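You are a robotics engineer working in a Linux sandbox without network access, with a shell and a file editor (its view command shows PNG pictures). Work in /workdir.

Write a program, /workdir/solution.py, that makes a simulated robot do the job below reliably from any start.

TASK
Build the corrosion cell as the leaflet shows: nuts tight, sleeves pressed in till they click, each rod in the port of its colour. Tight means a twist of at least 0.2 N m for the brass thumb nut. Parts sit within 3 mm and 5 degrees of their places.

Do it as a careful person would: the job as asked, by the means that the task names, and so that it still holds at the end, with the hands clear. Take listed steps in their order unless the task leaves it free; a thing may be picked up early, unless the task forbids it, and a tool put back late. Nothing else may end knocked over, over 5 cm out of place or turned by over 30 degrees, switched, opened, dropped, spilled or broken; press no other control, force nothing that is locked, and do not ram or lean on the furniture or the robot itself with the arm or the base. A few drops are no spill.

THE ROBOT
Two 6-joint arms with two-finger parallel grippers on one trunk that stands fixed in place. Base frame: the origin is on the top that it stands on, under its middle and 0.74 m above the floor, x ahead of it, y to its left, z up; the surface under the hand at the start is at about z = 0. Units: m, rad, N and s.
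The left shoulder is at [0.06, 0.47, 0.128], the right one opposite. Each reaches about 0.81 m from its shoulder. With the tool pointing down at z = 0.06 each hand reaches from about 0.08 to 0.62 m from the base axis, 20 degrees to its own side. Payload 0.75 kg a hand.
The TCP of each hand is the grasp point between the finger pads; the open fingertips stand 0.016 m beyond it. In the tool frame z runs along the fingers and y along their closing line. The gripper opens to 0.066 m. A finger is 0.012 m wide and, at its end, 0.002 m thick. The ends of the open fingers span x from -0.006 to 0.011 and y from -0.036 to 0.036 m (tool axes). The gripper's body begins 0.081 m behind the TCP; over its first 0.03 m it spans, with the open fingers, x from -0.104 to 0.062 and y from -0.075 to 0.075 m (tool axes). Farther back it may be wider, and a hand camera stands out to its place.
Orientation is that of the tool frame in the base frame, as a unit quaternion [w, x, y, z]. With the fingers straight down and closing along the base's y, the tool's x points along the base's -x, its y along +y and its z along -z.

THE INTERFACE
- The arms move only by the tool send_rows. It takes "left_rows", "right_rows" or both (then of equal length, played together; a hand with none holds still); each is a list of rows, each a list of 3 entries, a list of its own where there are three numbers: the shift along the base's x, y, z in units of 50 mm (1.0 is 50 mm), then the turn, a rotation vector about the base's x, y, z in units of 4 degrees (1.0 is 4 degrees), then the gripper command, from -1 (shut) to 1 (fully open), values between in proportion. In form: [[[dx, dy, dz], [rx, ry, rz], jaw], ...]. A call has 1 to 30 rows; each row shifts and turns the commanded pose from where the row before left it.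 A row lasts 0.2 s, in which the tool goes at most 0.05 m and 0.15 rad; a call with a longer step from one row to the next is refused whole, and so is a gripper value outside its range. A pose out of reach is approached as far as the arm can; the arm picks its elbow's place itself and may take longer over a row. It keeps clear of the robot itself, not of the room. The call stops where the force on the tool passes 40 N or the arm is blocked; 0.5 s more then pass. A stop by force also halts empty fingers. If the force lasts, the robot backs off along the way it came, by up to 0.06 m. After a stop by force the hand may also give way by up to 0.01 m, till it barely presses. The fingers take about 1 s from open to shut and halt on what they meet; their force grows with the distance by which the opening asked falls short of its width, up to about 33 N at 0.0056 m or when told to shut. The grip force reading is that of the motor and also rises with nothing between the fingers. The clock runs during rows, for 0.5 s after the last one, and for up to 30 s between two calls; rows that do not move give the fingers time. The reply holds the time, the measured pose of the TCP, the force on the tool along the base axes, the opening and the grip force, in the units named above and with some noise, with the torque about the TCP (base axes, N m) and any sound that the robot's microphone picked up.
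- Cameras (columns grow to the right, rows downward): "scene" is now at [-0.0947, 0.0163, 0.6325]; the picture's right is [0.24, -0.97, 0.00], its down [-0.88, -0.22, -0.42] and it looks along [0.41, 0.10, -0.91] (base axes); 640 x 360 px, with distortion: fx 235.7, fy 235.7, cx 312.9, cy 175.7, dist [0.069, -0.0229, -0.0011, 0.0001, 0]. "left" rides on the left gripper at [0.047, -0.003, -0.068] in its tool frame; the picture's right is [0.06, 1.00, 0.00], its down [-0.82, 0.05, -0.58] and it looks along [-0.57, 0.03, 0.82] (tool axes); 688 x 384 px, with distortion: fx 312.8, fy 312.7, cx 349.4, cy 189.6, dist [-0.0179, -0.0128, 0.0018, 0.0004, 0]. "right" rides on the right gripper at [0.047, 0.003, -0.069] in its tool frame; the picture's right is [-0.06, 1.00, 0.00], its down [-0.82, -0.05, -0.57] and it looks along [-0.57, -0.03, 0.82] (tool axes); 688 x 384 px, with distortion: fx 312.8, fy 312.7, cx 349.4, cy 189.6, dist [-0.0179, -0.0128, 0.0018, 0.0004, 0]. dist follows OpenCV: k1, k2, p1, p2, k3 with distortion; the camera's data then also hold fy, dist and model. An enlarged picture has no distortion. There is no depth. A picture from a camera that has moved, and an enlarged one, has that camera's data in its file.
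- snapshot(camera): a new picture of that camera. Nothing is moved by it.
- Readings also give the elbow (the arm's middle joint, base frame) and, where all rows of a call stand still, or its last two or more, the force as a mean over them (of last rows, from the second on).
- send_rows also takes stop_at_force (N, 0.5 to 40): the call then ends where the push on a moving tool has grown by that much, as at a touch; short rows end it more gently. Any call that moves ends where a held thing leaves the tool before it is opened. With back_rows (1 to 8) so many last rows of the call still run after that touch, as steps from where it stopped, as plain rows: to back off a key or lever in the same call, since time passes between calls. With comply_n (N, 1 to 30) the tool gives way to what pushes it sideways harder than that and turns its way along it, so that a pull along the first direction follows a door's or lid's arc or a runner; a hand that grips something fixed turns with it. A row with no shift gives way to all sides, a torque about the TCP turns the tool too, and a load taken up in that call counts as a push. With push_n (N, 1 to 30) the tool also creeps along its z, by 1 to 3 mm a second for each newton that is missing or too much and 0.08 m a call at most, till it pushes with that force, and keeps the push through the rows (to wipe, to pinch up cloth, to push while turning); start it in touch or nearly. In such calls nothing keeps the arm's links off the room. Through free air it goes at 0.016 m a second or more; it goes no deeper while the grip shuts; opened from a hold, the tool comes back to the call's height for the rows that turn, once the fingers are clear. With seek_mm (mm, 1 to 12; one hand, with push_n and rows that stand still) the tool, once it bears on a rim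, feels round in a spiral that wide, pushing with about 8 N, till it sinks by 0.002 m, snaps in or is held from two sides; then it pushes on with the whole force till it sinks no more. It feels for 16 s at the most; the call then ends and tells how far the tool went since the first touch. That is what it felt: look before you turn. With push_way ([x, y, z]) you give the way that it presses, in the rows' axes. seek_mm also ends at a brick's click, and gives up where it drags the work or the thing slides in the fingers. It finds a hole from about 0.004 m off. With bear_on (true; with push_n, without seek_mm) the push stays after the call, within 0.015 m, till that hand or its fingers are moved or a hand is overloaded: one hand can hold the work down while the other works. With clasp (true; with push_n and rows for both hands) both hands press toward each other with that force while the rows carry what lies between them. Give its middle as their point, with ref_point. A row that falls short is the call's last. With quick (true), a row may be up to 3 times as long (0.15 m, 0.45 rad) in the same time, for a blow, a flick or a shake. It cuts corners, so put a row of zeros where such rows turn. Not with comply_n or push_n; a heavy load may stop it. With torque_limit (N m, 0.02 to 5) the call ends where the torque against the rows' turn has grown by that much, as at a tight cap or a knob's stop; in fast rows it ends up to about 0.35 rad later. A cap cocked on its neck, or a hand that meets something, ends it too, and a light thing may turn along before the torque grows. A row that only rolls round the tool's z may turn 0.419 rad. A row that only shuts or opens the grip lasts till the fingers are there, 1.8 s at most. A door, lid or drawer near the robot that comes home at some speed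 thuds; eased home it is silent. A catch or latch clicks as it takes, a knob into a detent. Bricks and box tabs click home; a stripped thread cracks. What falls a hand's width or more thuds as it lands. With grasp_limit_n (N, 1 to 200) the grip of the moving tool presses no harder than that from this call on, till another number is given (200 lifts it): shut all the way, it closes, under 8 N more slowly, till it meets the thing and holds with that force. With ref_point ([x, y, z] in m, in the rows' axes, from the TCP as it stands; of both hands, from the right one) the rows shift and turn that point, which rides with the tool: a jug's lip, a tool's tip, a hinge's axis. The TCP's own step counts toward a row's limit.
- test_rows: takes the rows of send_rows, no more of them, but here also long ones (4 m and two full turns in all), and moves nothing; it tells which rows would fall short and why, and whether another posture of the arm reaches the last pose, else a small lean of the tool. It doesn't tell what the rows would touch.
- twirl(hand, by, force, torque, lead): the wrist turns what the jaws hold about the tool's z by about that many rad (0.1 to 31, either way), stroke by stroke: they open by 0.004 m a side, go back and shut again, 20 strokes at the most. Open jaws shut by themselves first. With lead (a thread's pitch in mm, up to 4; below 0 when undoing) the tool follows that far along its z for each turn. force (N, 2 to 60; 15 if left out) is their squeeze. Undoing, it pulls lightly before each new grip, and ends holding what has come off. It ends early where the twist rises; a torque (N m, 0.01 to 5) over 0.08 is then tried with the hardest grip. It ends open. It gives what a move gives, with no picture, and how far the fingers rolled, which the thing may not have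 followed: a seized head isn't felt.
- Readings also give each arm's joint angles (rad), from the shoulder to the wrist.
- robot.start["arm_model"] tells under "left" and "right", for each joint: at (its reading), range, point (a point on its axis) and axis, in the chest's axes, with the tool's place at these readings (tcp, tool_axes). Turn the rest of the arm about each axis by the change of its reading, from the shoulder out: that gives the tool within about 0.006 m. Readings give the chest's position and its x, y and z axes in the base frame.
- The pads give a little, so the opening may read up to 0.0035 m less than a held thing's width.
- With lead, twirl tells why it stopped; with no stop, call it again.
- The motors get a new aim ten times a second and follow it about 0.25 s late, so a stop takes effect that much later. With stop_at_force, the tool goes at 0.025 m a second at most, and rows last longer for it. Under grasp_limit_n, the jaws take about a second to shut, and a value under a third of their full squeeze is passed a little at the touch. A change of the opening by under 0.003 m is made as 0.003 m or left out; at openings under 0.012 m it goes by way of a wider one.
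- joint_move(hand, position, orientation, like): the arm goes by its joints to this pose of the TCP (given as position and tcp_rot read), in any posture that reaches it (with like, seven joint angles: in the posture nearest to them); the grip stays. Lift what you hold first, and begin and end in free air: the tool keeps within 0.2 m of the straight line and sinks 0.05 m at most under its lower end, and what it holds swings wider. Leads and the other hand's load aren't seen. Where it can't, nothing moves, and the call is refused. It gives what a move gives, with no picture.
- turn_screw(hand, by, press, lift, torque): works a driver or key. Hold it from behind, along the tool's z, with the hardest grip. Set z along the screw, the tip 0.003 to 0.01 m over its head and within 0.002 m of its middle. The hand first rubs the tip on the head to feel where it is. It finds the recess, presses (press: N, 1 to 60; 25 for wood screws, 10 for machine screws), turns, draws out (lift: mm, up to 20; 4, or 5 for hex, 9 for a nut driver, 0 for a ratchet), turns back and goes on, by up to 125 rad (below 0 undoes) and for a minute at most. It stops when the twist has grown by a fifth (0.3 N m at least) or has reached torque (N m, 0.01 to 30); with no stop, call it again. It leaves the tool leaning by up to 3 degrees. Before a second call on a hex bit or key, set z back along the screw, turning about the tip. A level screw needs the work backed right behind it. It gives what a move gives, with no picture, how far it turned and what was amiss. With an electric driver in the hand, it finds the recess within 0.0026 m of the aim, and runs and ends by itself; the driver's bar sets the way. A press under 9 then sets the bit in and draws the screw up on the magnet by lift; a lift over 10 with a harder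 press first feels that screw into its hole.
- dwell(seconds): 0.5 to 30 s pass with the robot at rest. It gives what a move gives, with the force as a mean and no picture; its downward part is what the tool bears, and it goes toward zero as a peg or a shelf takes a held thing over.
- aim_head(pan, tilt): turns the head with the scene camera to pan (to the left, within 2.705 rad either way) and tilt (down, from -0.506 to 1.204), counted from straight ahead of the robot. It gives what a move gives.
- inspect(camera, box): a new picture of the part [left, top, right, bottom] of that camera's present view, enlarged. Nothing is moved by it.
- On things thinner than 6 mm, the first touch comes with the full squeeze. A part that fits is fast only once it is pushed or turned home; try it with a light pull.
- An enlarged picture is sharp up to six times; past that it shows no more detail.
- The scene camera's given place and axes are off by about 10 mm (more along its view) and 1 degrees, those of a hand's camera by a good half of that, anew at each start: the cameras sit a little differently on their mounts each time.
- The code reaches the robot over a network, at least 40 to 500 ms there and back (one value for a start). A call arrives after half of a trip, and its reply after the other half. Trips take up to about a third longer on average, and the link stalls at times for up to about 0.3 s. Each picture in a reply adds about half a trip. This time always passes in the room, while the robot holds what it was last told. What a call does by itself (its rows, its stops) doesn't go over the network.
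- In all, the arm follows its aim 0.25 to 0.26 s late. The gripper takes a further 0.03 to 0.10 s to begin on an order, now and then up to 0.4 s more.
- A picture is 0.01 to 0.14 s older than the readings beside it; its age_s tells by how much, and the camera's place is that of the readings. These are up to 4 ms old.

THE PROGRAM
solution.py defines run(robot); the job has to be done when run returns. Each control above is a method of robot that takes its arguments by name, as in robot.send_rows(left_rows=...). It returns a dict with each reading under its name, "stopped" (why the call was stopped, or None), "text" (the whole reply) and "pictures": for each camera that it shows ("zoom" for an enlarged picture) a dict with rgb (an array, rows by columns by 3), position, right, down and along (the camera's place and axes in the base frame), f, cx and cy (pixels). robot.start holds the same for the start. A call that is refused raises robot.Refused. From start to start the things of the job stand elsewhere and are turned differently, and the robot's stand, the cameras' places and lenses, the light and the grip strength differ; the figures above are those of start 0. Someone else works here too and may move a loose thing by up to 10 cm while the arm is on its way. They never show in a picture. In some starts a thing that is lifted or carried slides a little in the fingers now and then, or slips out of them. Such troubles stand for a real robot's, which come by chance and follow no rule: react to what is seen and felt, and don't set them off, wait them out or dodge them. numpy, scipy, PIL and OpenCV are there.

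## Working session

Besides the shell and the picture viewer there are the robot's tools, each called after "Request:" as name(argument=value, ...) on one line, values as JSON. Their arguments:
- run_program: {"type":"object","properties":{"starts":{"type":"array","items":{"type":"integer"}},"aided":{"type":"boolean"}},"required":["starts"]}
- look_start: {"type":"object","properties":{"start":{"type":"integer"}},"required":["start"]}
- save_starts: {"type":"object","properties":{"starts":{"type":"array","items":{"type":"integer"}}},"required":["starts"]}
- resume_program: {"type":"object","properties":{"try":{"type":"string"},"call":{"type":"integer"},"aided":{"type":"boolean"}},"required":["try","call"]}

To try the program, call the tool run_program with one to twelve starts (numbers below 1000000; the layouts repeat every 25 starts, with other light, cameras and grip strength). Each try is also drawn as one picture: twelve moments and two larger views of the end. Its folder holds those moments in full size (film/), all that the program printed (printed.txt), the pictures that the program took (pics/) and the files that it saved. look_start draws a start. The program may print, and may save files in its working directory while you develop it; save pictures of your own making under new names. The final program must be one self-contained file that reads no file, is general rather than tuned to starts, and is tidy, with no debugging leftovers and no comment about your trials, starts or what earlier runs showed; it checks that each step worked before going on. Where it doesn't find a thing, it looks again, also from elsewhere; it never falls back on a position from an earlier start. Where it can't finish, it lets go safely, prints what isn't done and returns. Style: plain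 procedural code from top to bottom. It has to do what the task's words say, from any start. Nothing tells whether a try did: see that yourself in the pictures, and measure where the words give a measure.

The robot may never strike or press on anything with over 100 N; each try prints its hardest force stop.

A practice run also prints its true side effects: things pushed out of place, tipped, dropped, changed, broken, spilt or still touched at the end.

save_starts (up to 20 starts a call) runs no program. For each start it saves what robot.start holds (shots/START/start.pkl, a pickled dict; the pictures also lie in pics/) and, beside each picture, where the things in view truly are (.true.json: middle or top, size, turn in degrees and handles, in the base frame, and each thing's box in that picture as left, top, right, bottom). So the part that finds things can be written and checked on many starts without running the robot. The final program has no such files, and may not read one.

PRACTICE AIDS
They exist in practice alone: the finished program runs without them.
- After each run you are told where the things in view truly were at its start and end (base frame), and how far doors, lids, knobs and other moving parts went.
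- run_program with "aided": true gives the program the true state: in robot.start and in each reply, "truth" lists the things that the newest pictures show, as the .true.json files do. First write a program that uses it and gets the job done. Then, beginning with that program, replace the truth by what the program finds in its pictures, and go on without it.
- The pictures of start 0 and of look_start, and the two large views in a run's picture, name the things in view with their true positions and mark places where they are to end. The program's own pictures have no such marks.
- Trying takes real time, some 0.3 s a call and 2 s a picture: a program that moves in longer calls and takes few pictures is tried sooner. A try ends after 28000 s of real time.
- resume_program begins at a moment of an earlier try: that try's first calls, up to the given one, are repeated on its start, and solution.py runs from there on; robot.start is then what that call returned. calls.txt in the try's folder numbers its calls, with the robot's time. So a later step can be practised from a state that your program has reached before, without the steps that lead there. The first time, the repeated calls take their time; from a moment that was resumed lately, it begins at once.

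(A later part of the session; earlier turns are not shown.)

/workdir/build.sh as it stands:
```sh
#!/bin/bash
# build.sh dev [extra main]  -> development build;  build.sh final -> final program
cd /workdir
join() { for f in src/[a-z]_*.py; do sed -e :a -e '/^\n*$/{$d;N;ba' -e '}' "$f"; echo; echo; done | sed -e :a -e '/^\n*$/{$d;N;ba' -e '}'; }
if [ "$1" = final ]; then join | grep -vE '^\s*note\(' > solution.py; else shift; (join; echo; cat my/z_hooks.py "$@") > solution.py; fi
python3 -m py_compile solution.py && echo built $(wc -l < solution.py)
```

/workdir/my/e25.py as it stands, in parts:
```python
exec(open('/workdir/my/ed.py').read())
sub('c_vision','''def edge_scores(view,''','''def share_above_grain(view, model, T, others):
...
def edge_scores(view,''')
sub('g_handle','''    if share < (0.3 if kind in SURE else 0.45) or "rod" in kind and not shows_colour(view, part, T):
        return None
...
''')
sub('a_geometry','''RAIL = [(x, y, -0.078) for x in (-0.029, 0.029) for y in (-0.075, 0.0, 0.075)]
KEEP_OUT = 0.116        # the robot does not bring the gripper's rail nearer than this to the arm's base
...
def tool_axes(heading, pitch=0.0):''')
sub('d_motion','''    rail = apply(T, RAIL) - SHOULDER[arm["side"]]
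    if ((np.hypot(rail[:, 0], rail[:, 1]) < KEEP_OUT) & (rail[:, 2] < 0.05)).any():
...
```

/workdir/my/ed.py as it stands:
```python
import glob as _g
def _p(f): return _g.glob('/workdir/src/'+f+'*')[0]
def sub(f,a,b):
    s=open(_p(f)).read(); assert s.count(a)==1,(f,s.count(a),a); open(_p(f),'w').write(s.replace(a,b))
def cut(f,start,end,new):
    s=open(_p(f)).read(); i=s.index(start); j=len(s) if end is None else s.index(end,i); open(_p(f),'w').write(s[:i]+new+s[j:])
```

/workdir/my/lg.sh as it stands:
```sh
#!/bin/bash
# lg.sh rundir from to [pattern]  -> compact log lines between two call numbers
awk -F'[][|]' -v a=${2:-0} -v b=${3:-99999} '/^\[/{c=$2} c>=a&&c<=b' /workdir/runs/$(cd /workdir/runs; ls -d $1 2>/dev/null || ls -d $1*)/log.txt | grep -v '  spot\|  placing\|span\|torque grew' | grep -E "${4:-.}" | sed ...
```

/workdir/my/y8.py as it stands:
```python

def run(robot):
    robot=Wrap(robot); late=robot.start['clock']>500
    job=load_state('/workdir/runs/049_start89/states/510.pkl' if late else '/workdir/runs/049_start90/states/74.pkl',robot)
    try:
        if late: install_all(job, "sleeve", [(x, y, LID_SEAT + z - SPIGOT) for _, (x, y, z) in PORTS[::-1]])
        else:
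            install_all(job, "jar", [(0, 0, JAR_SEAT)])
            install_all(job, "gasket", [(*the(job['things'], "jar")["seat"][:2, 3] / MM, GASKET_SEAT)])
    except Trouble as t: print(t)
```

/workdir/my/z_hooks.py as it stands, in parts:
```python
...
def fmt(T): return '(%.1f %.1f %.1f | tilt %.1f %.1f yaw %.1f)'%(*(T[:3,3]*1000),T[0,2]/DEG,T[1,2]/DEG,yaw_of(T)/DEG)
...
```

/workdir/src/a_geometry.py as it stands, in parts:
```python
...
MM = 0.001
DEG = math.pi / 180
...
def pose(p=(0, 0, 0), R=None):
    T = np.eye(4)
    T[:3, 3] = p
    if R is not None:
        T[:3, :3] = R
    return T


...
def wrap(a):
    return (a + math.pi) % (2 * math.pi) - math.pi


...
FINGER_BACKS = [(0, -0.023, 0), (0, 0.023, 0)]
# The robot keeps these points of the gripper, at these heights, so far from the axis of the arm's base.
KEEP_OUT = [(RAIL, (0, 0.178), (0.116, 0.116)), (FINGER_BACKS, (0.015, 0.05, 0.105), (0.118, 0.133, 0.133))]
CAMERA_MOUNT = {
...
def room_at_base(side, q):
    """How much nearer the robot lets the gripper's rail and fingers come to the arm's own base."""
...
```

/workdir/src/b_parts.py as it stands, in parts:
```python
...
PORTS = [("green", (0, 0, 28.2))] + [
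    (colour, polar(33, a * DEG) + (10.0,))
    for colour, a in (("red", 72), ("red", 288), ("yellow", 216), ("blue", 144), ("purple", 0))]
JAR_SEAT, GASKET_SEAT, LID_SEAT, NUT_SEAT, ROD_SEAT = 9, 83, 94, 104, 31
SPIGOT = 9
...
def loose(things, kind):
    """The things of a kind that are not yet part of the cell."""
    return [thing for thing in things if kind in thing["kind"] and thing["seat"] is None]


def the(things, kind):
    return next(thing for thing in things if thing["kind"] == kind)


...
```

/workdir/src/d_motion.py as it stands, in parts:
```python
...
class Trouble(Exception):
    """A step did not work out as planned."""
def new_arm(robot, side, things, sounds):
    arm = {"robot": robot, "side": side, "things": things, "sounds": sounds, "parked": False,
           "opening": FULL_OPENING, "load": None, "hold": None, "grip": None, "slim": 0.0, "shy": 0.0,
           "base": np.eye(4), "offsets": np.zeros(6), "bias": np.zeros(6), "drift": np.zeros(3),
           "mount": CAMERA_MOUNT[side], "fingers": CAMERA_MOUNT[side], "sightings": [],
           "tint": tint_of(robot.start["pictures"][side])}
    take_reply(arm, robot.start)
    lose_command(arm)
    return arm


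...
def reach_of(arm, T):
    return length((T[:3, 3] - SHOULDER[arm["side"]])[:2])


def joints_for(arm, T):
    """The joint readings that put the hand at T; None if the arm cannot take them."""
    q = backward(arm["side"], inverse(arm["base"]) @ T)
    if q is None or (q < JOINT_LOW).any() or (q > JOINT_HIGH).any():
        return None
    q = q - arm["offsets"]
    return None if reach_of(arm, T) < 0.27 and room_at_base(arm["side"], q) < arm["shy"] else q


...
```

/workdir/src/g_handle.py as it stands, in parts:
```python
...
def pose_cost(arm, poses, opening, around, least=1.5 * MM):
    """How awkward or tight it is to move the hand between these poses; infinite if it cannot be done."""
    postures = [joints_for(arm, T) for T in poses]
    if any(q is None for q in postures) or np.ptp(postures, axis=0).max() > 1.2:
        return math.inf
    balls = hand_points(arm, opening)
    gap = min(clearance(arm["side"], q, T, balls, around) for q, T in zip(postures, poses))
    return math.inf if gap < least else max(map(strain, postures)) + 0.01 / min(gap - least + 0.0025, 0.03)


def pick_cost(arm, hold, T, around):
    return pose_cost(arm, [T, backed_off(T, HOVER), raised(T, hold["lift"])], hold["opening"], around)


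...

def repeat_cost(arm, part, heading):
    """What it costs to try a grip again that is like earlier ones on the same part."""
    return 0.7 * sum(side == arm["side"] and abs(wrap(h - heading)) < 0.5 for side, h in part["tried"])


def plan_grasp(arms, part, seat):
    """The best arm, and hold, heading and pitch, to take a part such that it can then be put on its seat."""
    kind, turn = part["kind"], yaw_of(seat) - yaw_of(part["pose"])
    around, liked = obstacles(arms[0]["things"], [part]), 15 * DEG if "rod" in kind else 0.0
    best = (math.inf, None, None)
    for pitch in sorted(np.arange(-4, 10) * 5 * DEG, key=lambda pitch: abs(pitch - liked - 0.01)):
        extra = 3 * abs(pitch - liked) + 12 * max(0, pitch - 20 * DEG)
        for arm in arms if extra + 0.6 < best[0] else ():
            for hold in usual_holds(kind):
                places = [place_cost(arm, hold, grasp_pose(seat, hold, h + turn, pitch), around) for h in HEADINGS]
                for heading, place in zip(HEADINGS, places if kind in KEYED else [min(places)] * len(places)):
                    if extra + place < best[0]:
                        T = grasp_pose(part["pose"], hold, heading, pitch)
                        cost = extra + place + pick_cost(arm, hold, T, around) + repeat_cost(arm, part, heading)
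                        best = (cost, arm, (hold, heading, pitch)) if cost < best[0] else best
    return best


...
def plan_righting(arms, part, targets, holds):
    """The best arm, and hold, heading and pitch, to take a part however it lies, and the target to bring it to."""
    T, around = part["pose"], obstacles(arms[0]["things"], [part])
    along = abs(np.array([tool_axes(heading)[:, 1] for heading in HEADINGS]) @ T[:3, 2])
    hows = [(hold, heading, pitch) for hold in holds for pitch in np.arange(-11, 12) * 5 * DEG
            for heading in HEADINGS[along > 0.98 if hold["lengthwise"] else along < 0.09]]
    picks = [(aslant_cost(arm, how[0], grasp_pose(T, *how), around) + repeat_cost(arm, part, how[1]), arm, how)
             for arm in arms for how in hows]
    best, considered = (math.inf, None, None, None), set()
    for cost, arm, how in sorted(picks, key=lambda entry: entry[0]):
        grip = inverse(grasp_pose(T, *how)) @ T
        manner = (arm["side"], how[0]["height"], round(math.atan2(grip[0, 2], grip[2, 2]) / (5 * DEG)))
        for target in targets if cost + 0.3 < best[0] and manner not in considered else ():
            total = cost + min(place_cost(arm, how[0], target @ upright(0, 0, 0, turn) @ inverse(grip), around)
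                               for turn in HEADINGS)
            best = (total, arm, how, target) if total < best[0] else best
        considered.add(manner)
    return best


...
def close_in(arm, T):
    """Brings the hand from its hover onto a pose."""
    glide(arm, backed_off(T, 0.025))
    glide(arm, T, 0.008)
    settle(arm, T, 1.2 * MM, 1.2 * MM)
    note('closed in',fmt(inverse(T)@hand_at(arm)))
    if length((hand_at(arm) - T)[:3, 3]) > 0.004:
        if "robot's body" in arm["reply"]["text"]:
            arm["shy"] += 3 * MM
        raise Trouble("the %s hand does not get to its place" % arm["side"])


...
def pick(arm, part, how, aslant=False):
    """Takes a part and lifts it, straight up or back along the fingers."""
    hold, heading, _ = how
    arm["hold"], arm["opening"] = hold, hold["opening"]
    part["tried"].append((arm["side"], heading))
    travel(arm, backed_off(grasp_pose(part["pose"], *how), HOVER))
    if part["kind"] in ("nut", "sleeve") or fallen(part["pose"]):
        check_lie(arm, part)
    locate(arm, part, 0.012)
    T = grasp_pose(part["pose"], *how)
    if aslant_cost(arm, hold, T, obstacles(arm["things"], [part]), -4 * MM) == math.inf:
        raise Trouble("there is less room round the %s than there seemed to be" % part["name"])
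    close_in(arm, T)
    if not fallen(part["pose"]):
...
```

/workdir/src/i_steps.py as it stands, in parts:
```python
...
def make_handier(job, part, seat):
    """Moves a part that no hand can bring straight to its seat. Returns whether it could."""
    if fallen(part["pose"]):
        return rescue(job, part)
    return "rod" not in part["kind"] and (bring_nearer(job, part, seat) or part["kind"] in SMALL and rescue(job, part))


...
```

```bash
cd /workdir && cat > my/e26.py <<'E'
exec(open('/workdir/my/ed.py').read())
sub('d_motion',''' "slim": 0.0, "shy": 0.0,''',''' "slim": 0.0,''')
sub('d_motion','''    return None if reach_of(arm, T) < 0.27 and room_at_base(arm["side"], q) < arm["shy"] else q
''','''    return None if reach_of(arm, T) < 0.27 and room_at_base(arm["side"], q) < -2 * MM else q
''')
sub('g_handle','''        if "robot's body" in arm["reply"]["text"]:
            arm["shy"] += 3 * MM
''','')
sub('g_handle','''    return math.inf if gap < least else max(map(strain, postures)) + 0.01 / min(gap - least + 0.0025, 0.03)
''','''    if gap < least:
        return math.inf
    room = min(0.025, *(room_at_base(arm["side"], q) for q in postures))
    return max(map(strain, postures)) + 0.01 / min(gap - least + 0.0025, 0.03) + (0.025 - room) / (room + 0.005)
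''')
sub('g_handle','''def repeat_cost(arm, part, heading):
    """What it costs to try a grip again that is like earlier ones on the same part."""
    return 0.7 * sum(side == arm["side"] and abs(wrap(h - heading)) < 0.5 for side, h in part["tried"])
''','''def repeat_cost(arm, part, heading, pitch):
    """What it costs to try a grip again that is like earlier ones on the same part."""
    alike = [p for side, h, p in part["tried"] if side == arm["side"] and abs(wrap(h - heading)) < 0.5]
    return sum(0.8 if abs(p - pitch) < 7 * DEG else 0.55 for p in alike)
''')
sub('g_handle','''                        cost = extra + place + pick_cost(arm, hold, T, around) + repeat_cost(arm, part, heading)
''','''                        cost = extra + place + pick_cost(arm, hold, T, around) + repeat_cost(arm, part, heading, pitch)
''')
sub('g_handle','''repeat_cost(arm, part, how[1]), arm, how)''','''repeat_cost(arm, part, *how[1:]), arm, how)''')
sub('g_handle','''    hold, heading, _ = how
    arm["hold"], arm["opening"] = hold, hold["opening"]
    part["tried"].append((arm["side"], heading))
''','''    hold = how[0]
    arm["hold"], arm["opening"] = hold, hold["opening"]
    part["tried"].append((arm["side"], *how[1:]))
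''')
sub('a_geometry','''(FINGER_BACKS, (0.015, 0.05, 0.105), (0.118, 0.133, 0.133))]''','''(FINGER_BACKS, (0.015, 0.045, 0.105), (0.118, 0.133, 0.133))]''')
E
python3 my/e26.py && grep -n "tried" src/*.py && cat my/z_hooks.py && cat > my/t78.py <<'E'
exec(open('/workdir/my/dev.py').read())
def note(*a): print(*a)
job=pickle.load(open('runs/049_start89/states/510.pkl','rb'))['job']; arm=job['arms'][0]; things=job['things']
for t in things: t['tried']=[]
for a in job['arms']: a.setdefault('slim',0)
part=min(loose(things,'sleeve'),key=lambda t:reach_of(arm,t['pose'])); print(fmt(part['pose']),[fmt(t['pose']) for t in loose(things,'sleeve')])
for _,(x,y,z) in PORTS:
    seat=the(things,'stand')['pose']@pose(np.array((x,y,LID_SEAT+z-SPIGOT))*MM)
    c,a,how=plan_grasp(job['arms'],part,seat); print(c,a and (a['side'],np.array(how[1:])/DEG))
def pick(arm,part,how,aslant=False): print('pick',np.array(how[1:])/DEG); part['tried'].append((arm['side'],*how[1:])); raise Trouble('x')
for i in range(8):
    try: make_handier(job,part,seat)
    except Trouble: pass
E
python3 my/t78.py
```

```text
src/b_parts.py:114:                 fast=False, tried=[]) for thing in things]
src/g_handle.py:151:    alike = [p for side, h, p in part["tried"] if side == arm["side"] and abs(wrap(h - heading)) < 0.5]
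src/g_handle.py:228:    part["tried"].append((arm["side"], *how[1:]))
src/i_steps.py:79:        if cost < math.inf and plan_grasp(arms, dict(part, pose=place, tried=[]), seat)[0] < math.inf:
src/i_steps.py:83:            part["tried"] = []
src/i_steps.py:114:            part["home"], part["tried"] = target @ turned_to_suit(arm, target), []
# ---- development hooks (not part of the final program)
import os as _os, pickle as _pk, time as _time, traceback as _tb
np.set_printoptions(precision=2,suppress=True,linewidth=200)
_LOG=open('log.txt','w'); _os.makedirs('dbg',exist_ok=True); _os.makedirs('states',exist_ok=True)
_S={'calls':0,'clock':0,'n':0,'t0':_time.time(),'truth':None}
def note(*a): print('[%d|%.0f|%.0f]'%(_S['calls'],_S['clock'],_time.time()-_S['t0']),*a,file=_LOG,flush=True)
def fmt(T): return '(%.1f %.1f %.1f | tilt %.1f %.1f yaw %.1f)'%(*(T[:3,3]*1000),T[0,2]/DEG,T[1,2]/DEG,yaw_of(T)/DEG)
def tru(kind,T):
    w={'rod':'electrode','long rod':'electrode'}.get(kind,kind); c=[t for t in _S['truth'] or [] if t['name'].split()[-1] in (w,kind.split()[-1])]
    if not c: return ''
    t=min(c,key=lambda t:length(np.subtract(t['centre'][:2],T[:2,3])))
    return 'TRUE %.0f %.0f z %.0f..%.0f yaw %s'%(t['centre'][0]*1e3,t['centre'][1]*1e3,t['foot_top_z'][0]*1e3,t['foot_top_z'][1]*1e3,t.get('yaw')) if length(np.subtract(t['centre'][:2],T[:2,3]))<0.06 else ''
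class Wrap:
    def __init__(s,rb): s.rb=rb; s.start=rb.start; s.Refused=rb.Refused
    def __getattr__(s,name):
        def call(**k):
            r=getattr(s.rb,name)(**k); _S['calls']+=1; _S['clock']=r.get('clock',_S['clock'])
            if r.get('truth'): _S['truth']=r['truth']
            extra=[l for l in r['text'].split('\n') if not l.startswith(('clock','left_','right_','chest','head pan','left joints allow','right joints allow','taken')) and 'times; it has' not in l]
            if name not in('snapshot','inspect','joint_move') and (r['stopped'] or 'heard' in r['text'] or 'out of reach' in r['text'] or 'push_n' in k):
                h=k.get('hand') or ('left' if 'left_rows' in k else 'right')
                note('   >',name,'F',r.get(h+'_ft_force'),'w',r.get(h+'_gripper_width'),'|',' / '.join(extra)[:420])
            return r
        return call
def _draw(view,P):
    im=np.ascontiguousarray((255*(np.clip(view['rgb'][:,:,::-1],0,255)/255)**0.8).astype(np.uint8))
    for k,pts in enumerate(P):
        for u in project(view,pts):
            if abs(u).max()<3000: cv2.circle(im,tuple(int(v) for v in u*8),7,[(255,0,255),(0,255,255),(255,255,0)][k%3],-1,cv2.LINE_AA,3)
    return im
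def dbg(view,name,*items,others=(),**extra):
    _S['n']+=1; f='dbg/%03d_%s'%(_S['n'],name.replace(' ','_'))
    cv2.imwrite(f+'.jpg',_draw(view,[apply(T,outline(MODELS[k],T,view,others,7)[0]) for k,T in items]))
    d={k:v for k,v in view.items() if k not in('rgb','raw','hidden','hsv')}; d['pic']={k:v for k,v in view['raw'].items() if k!='rgb'}
    d['jpg']=cv2.imencode('.jpg',np.clip(view['raw']['rgb'],0,255).astype(np.uint8),[cv2.IMWRITE_JPEG_QUALITY,97])[1]; d['hidden']=None if view['hidden'] is None else cv2.imencode('.png',view['hidden'])[1]; d.update(extra,others=others)
    _pk.dump(d,open(f+'.pkl','wb'))
    return '#%d'%_S['n']
_make_view=make_view
def make_view(picture,camera,tint=None):
    v=_make_view(picture,camera,tint); v["raw"]=picture; v["tint"]=tint; return v
def checkpoint(job):
    rb=job['robot']
    for o in [job]+job['arms']: o['robot']=None
    _pk.dump(dict(job=job,calls=_S['calls'],pictures={k:dict(p,rgb=p['rgb'][:,:,:1]*0) for k,p in rb.start['pictures'].items()}),open('states/%d.pkl'%_S['calls'],'wb'))
    for o in [job]+job['arms']: o['robot']=rb
    return ''
def trouble_picture(job):
    return _tb.format_exc().strip().split('\n')[-3].strip()[-60:]
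def load_state(path,robot):
    pass
    d=_pk.load(open(path,'rb')); _S['calls']=d['calls']; robot.start=dict(robot.start,pictures=d['pictures']); job=d['job']
    for o in [job]+job['arms']: o['robot']=robot
    for t in job['things']: t.setdefault('tried',[])
    for a in job['arms']: a.setdefault('slim',0.0); a.setdefault('shy',0.0); a.setdefault('tint',np.ones(3))
    job.setdefault('tint',np.ones(3))
    return job
_run=run
def run(robot):
    try: _run(Wrap(robot))
    finally: note('END','rss %.0f MB cpu %.0f'%(_res.getrusage(0).ru_maxrss/1e3,_time.process_time())); print('calls',_S['calls'],'clock %.0f'%_S['clock'],'real %.0f'%(_time.time()-_S['t0']))
import resource as _res
_end=note
(140.9 -379.6 0.0 | tilt 0.00 0.00 yaw -0.00) ['(140.9 -379.6 0.0 | tilt 0.00 0.00 yaw -0.00)', '(276.6 -290.4 0.0 | tilt 0.00 0.00 yaw -0.00)', '(165.2 -229.9 0.0 | tilt 0.00 0.00 yaw -0.00)', '(555.6 -322.5 0.0 | tilt 0.00 0.00 yaw -0.00)', '(105.1 -21.3 0.0 | tilt 0.00 0.00 yaw 0.00)']
inf None
inf None
inf None
inf None
inf None
inf None
PLAN RESCUE sleeve (140.9 -379.6 0.0 | tilt 0.00 0.00 yaw -0.00) 3.3275574580938807 ('right', np.float64(0.017), array([ 50., -40.]), '(150.0 -90.0 0.0 | tilt 0.00 0.00 yaw 0.00)')
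pick [ 50. -40.]
PLAN RESCUE sleeve (140.9 -379.6 0.0 | tilt 0.00 0.00 yaw -0.00) 4.07434733571049 ('right', np.float64(0.017), array([ 50., -30.]), '(150.0 -90.0 0.0 | tilt 0.00 0.00 yaw 0.00)')
pick [ 50. -30.]
PLAN RESCUE sleeve (140.9 -379.6 0.0 | tilt 0.00 0.00 yaw -0.00) 4.67755745809388 ('right', np.float64(0.017), array([ 50., -40.]), '(150.0 -90.0 0.0 | tilt 0.00 0.00 yaw 0.00)')
pick [ 50. -40.]
PLAN RESCUE sleeve (140.9 -379.6 0.0 | tilt 0.00 0.00 yaw -0.00) 5.412238505937073 ('right', np.float64(0.017), array([ 50., -20.]), '(150.0 -90.0 0.0 | tilt 0.00 0.00 yaw 0.00)')
pick [ 50. -20.]
PLAN RESCUE sleeve (140.9 -379.6 0.0 | tilt 0.00 0.00 yaw -0.00) 5.97434733571049 ('right', np.float64(0.017), array([ 50., -30.]), '(150.0 -90.0 0.0 | tilt 0.00 0.00 yaw 0.00)')
pick [ 50. -30.]
PLAN RESCUE sleeve (140.9 -379.6 0.0 | tilt 0.00 0.00 yaw -0.00) 6.577557458093881 ('right', np.float64(0.017), array([ 50., -40.]), '(150.0 -90.0 0.0 | tilt 0.00 0.00 yaw 0.00)')
pick [ 50. -40.]
PLAN RESCUE sleeve (140.9 -379.6 0.0 | tilt 0.00 0.00 yaw -0.00) 7.3122385059370725 ('right', np.float64(0.017), array([ 50., -20.]), '(150.0 -90.0 0.0 | tilt 0.00 0.00 yaw 0.00)')
pick [ 50. -20.]
PLAN RESCUE sleeve (140.9 -379.6 0.0 | tilt 0.00 0.00 yaw -0.00) 7.874347335710491 ('right', np.float64(0.017), array([ 50., -30.]), '(150.0 -90.0 0.0 | tilt 0.00 0.00 yaw 0.00)')
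pick [ 50. -30.]
```

```bash
cd /workdir && sed -i "s/for t in job\['things'\]: t.setdefault('tried',\[\])/for t in job['things']: t['tried']=[(*x,0.0)[:3] for x in t.get('tried',[])]/" my/z_hooks.py && ./build.sh dev my/y8.py
```

```text
built 2506
```

Request:
resume_program(try="049_start89", call=510)

```text
start 89: the program ran to its end; ended at 1253 s after 184 calls; force stops 0; side effects: none; picture: runs/054_start89/film.png
truly, at the start (base frame, m): cell stand middle [0.386, -0.057, 0.06], turned -3.0 degrees; glass jar middle [0.304, 0.111, 0.041], turned -88.0 degrees; orange rim gasket middle [0.203, -0.014, 0.006], turned 89.0 degrees; white cell lid middle [0.199, 0.282, 0.014], turned -65.0 degrees; green specimen rod middle [0.428, -0.34, 0.077], turned -91.0 degrees; purple gas tube middle [0.427, -0.432, 0.068], turned -91.0 degrees; red graphite rod middle [0.429, -0.202, 0.068], turned -91.0 degrees; red graphite rod middle [0.427, -0.386, 0.068], turned -91.0 degrees; blue reference electrode middle [0.428, -0.294, 0.068], turned -91.0 degrees; yellow temperature probe middle [0.429, -0.248, 0.068], turned -91.0 degrees; brass thumb nut middle [0.545, -0.396, 0.008], turned -123.0 degrees; brass thumb nut middle [0.321, -0.262, 0.008], turned 116.0 degrees; brass thumb nut middle [0.33, -0.469, 0.008], turned 35.0 degrees; black port sleeve middle [0.137, -0.37, 0.012], turned -110.0 degrees; black port sleeve middle [0.55, -0.311, 0.012], turned 63.0 degrees; black port sleeve middle [0.432, -0.517, 0.012], turned 101.0 degrees
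truly, at the end (base frame, m): cell stand middle [0.387, -0.057, 0.06], turned -3.0 degrees; glass jar middle [0.386, -0.057, 0.05], turned -167.0 degrees; white cell lid middle [0.387, -0.057, 0.108], turned -4.0 degrees; green specimen rod middle [0.428, -0.34, 0.077], turned -91.0 degrees; red graphite rod middle [0.429, -0.202, 0.068], turned -91.0 degrees; blue reference electrode middle [0.428, -0.294, 0.068], turned -91.0 degrees; yellow temperature probe middle [0.429, -0.248, 0.068], turned -91.0 degrees; brass thumb nut middle [0.438, -0.097, 0.111], turned -88.0 degrees; brass thumb nut middle [0.39, 0.008, 0.111], turned 84.0 degrees; brass thumb nut middle [0.331, -0.091, 0.111], turned 46.0 degrees; black port sleeve middle [0.387, -0.057, 0.125], turned -38.0 degrees; black port sleeve middle [0.404, -0.084, 0.107], turned 153.0 degrees; black port sleeve middle [0.389, -0.024, 0.107], turned -163.0 degrees; black port sleeve middle [0.356, -0.044, 0.107], turned -34.0 degrees; black port sleeve middle [0.419, -0.048, 0.107], turned -141.0 degrees; black port sleeve middle [0.366, -0.082, 0.107], turned -39.0 degrees
```

```bash
cd /workdir && cat runs/054_start89/printed.txt; W=200 my/lg.sh 054_start89 510 900 'PLAN|TROUBLE|closed in|seated|STEP' | head -60; rm -rf my/backup/src_054; cp -r src my/backup/src_054; ./build.sh dev
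```

```text
510 STEP install_next ['sleeve'] 
510 PLAN sleeve None None inf 0
510 PLAN sleeve right [40. 0.] 2.0666516325392688 0
515 closed in (0.1 0 1.1 | 0.4 0.1 0.1)
543 seated sleeve [-0.15 -0.05 0.73]
543 STEP install_next ['sleeve'] 
543 PLAN sleeve None None inf 0
543 PLAN sleeve right [20. 0.] 2.094055452882509 0
552 closed in (-0.1 -0.4 1.6 | -0.1 0 0.1)
582 seated sleeve [ 0.03 -0.1 0.79]
582 STEP install_next ['sleeve'] 
582 PLAN sleeve None None inf 0
582 PLAN sleeve right [60. 5.] 2.529724377029315 0
588 closed in (-1.0 0.5 0.4 | -0.3 -0.1 0.1)
614 seated sleeve [-0.11 -0.06 0.78]
614 STEP install_next ['sleeve'] 
614 PLAN sleeve None None inf 0
614 PLAN sleeve right [30. -5.] 2.7810785026310847 0
620 closed in (0.2 0.1 -0.5 | 0 0 -0.3)
648 seated sleeve [-0. -0.17 0.8 ]
648 STEP install_next ['sleeve'] 
648 PLAN sleeve None None inf 0
648 PLAN RESCUE sleeve (140.9 -379.6 0 | 0 0.0 -0.0) 3.3278279752860613 ('right', np.float64(0.017), array([ 50., -40.]), '(120.0 -150.0 0 | 0 0.0 0.0)')
654 closed in (-0.6 -0.2 -0.9 | -0.2 -0.1 0.0)
665 PLAN sleeve right [80. 0.] 2.29139296284936 0
670 closed in (0.0 0.9 0.2 | 0.1 -0.1 0.1)
694 seated sleeve [ 0.06 -0.29 0.5 ]
built 2496
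```

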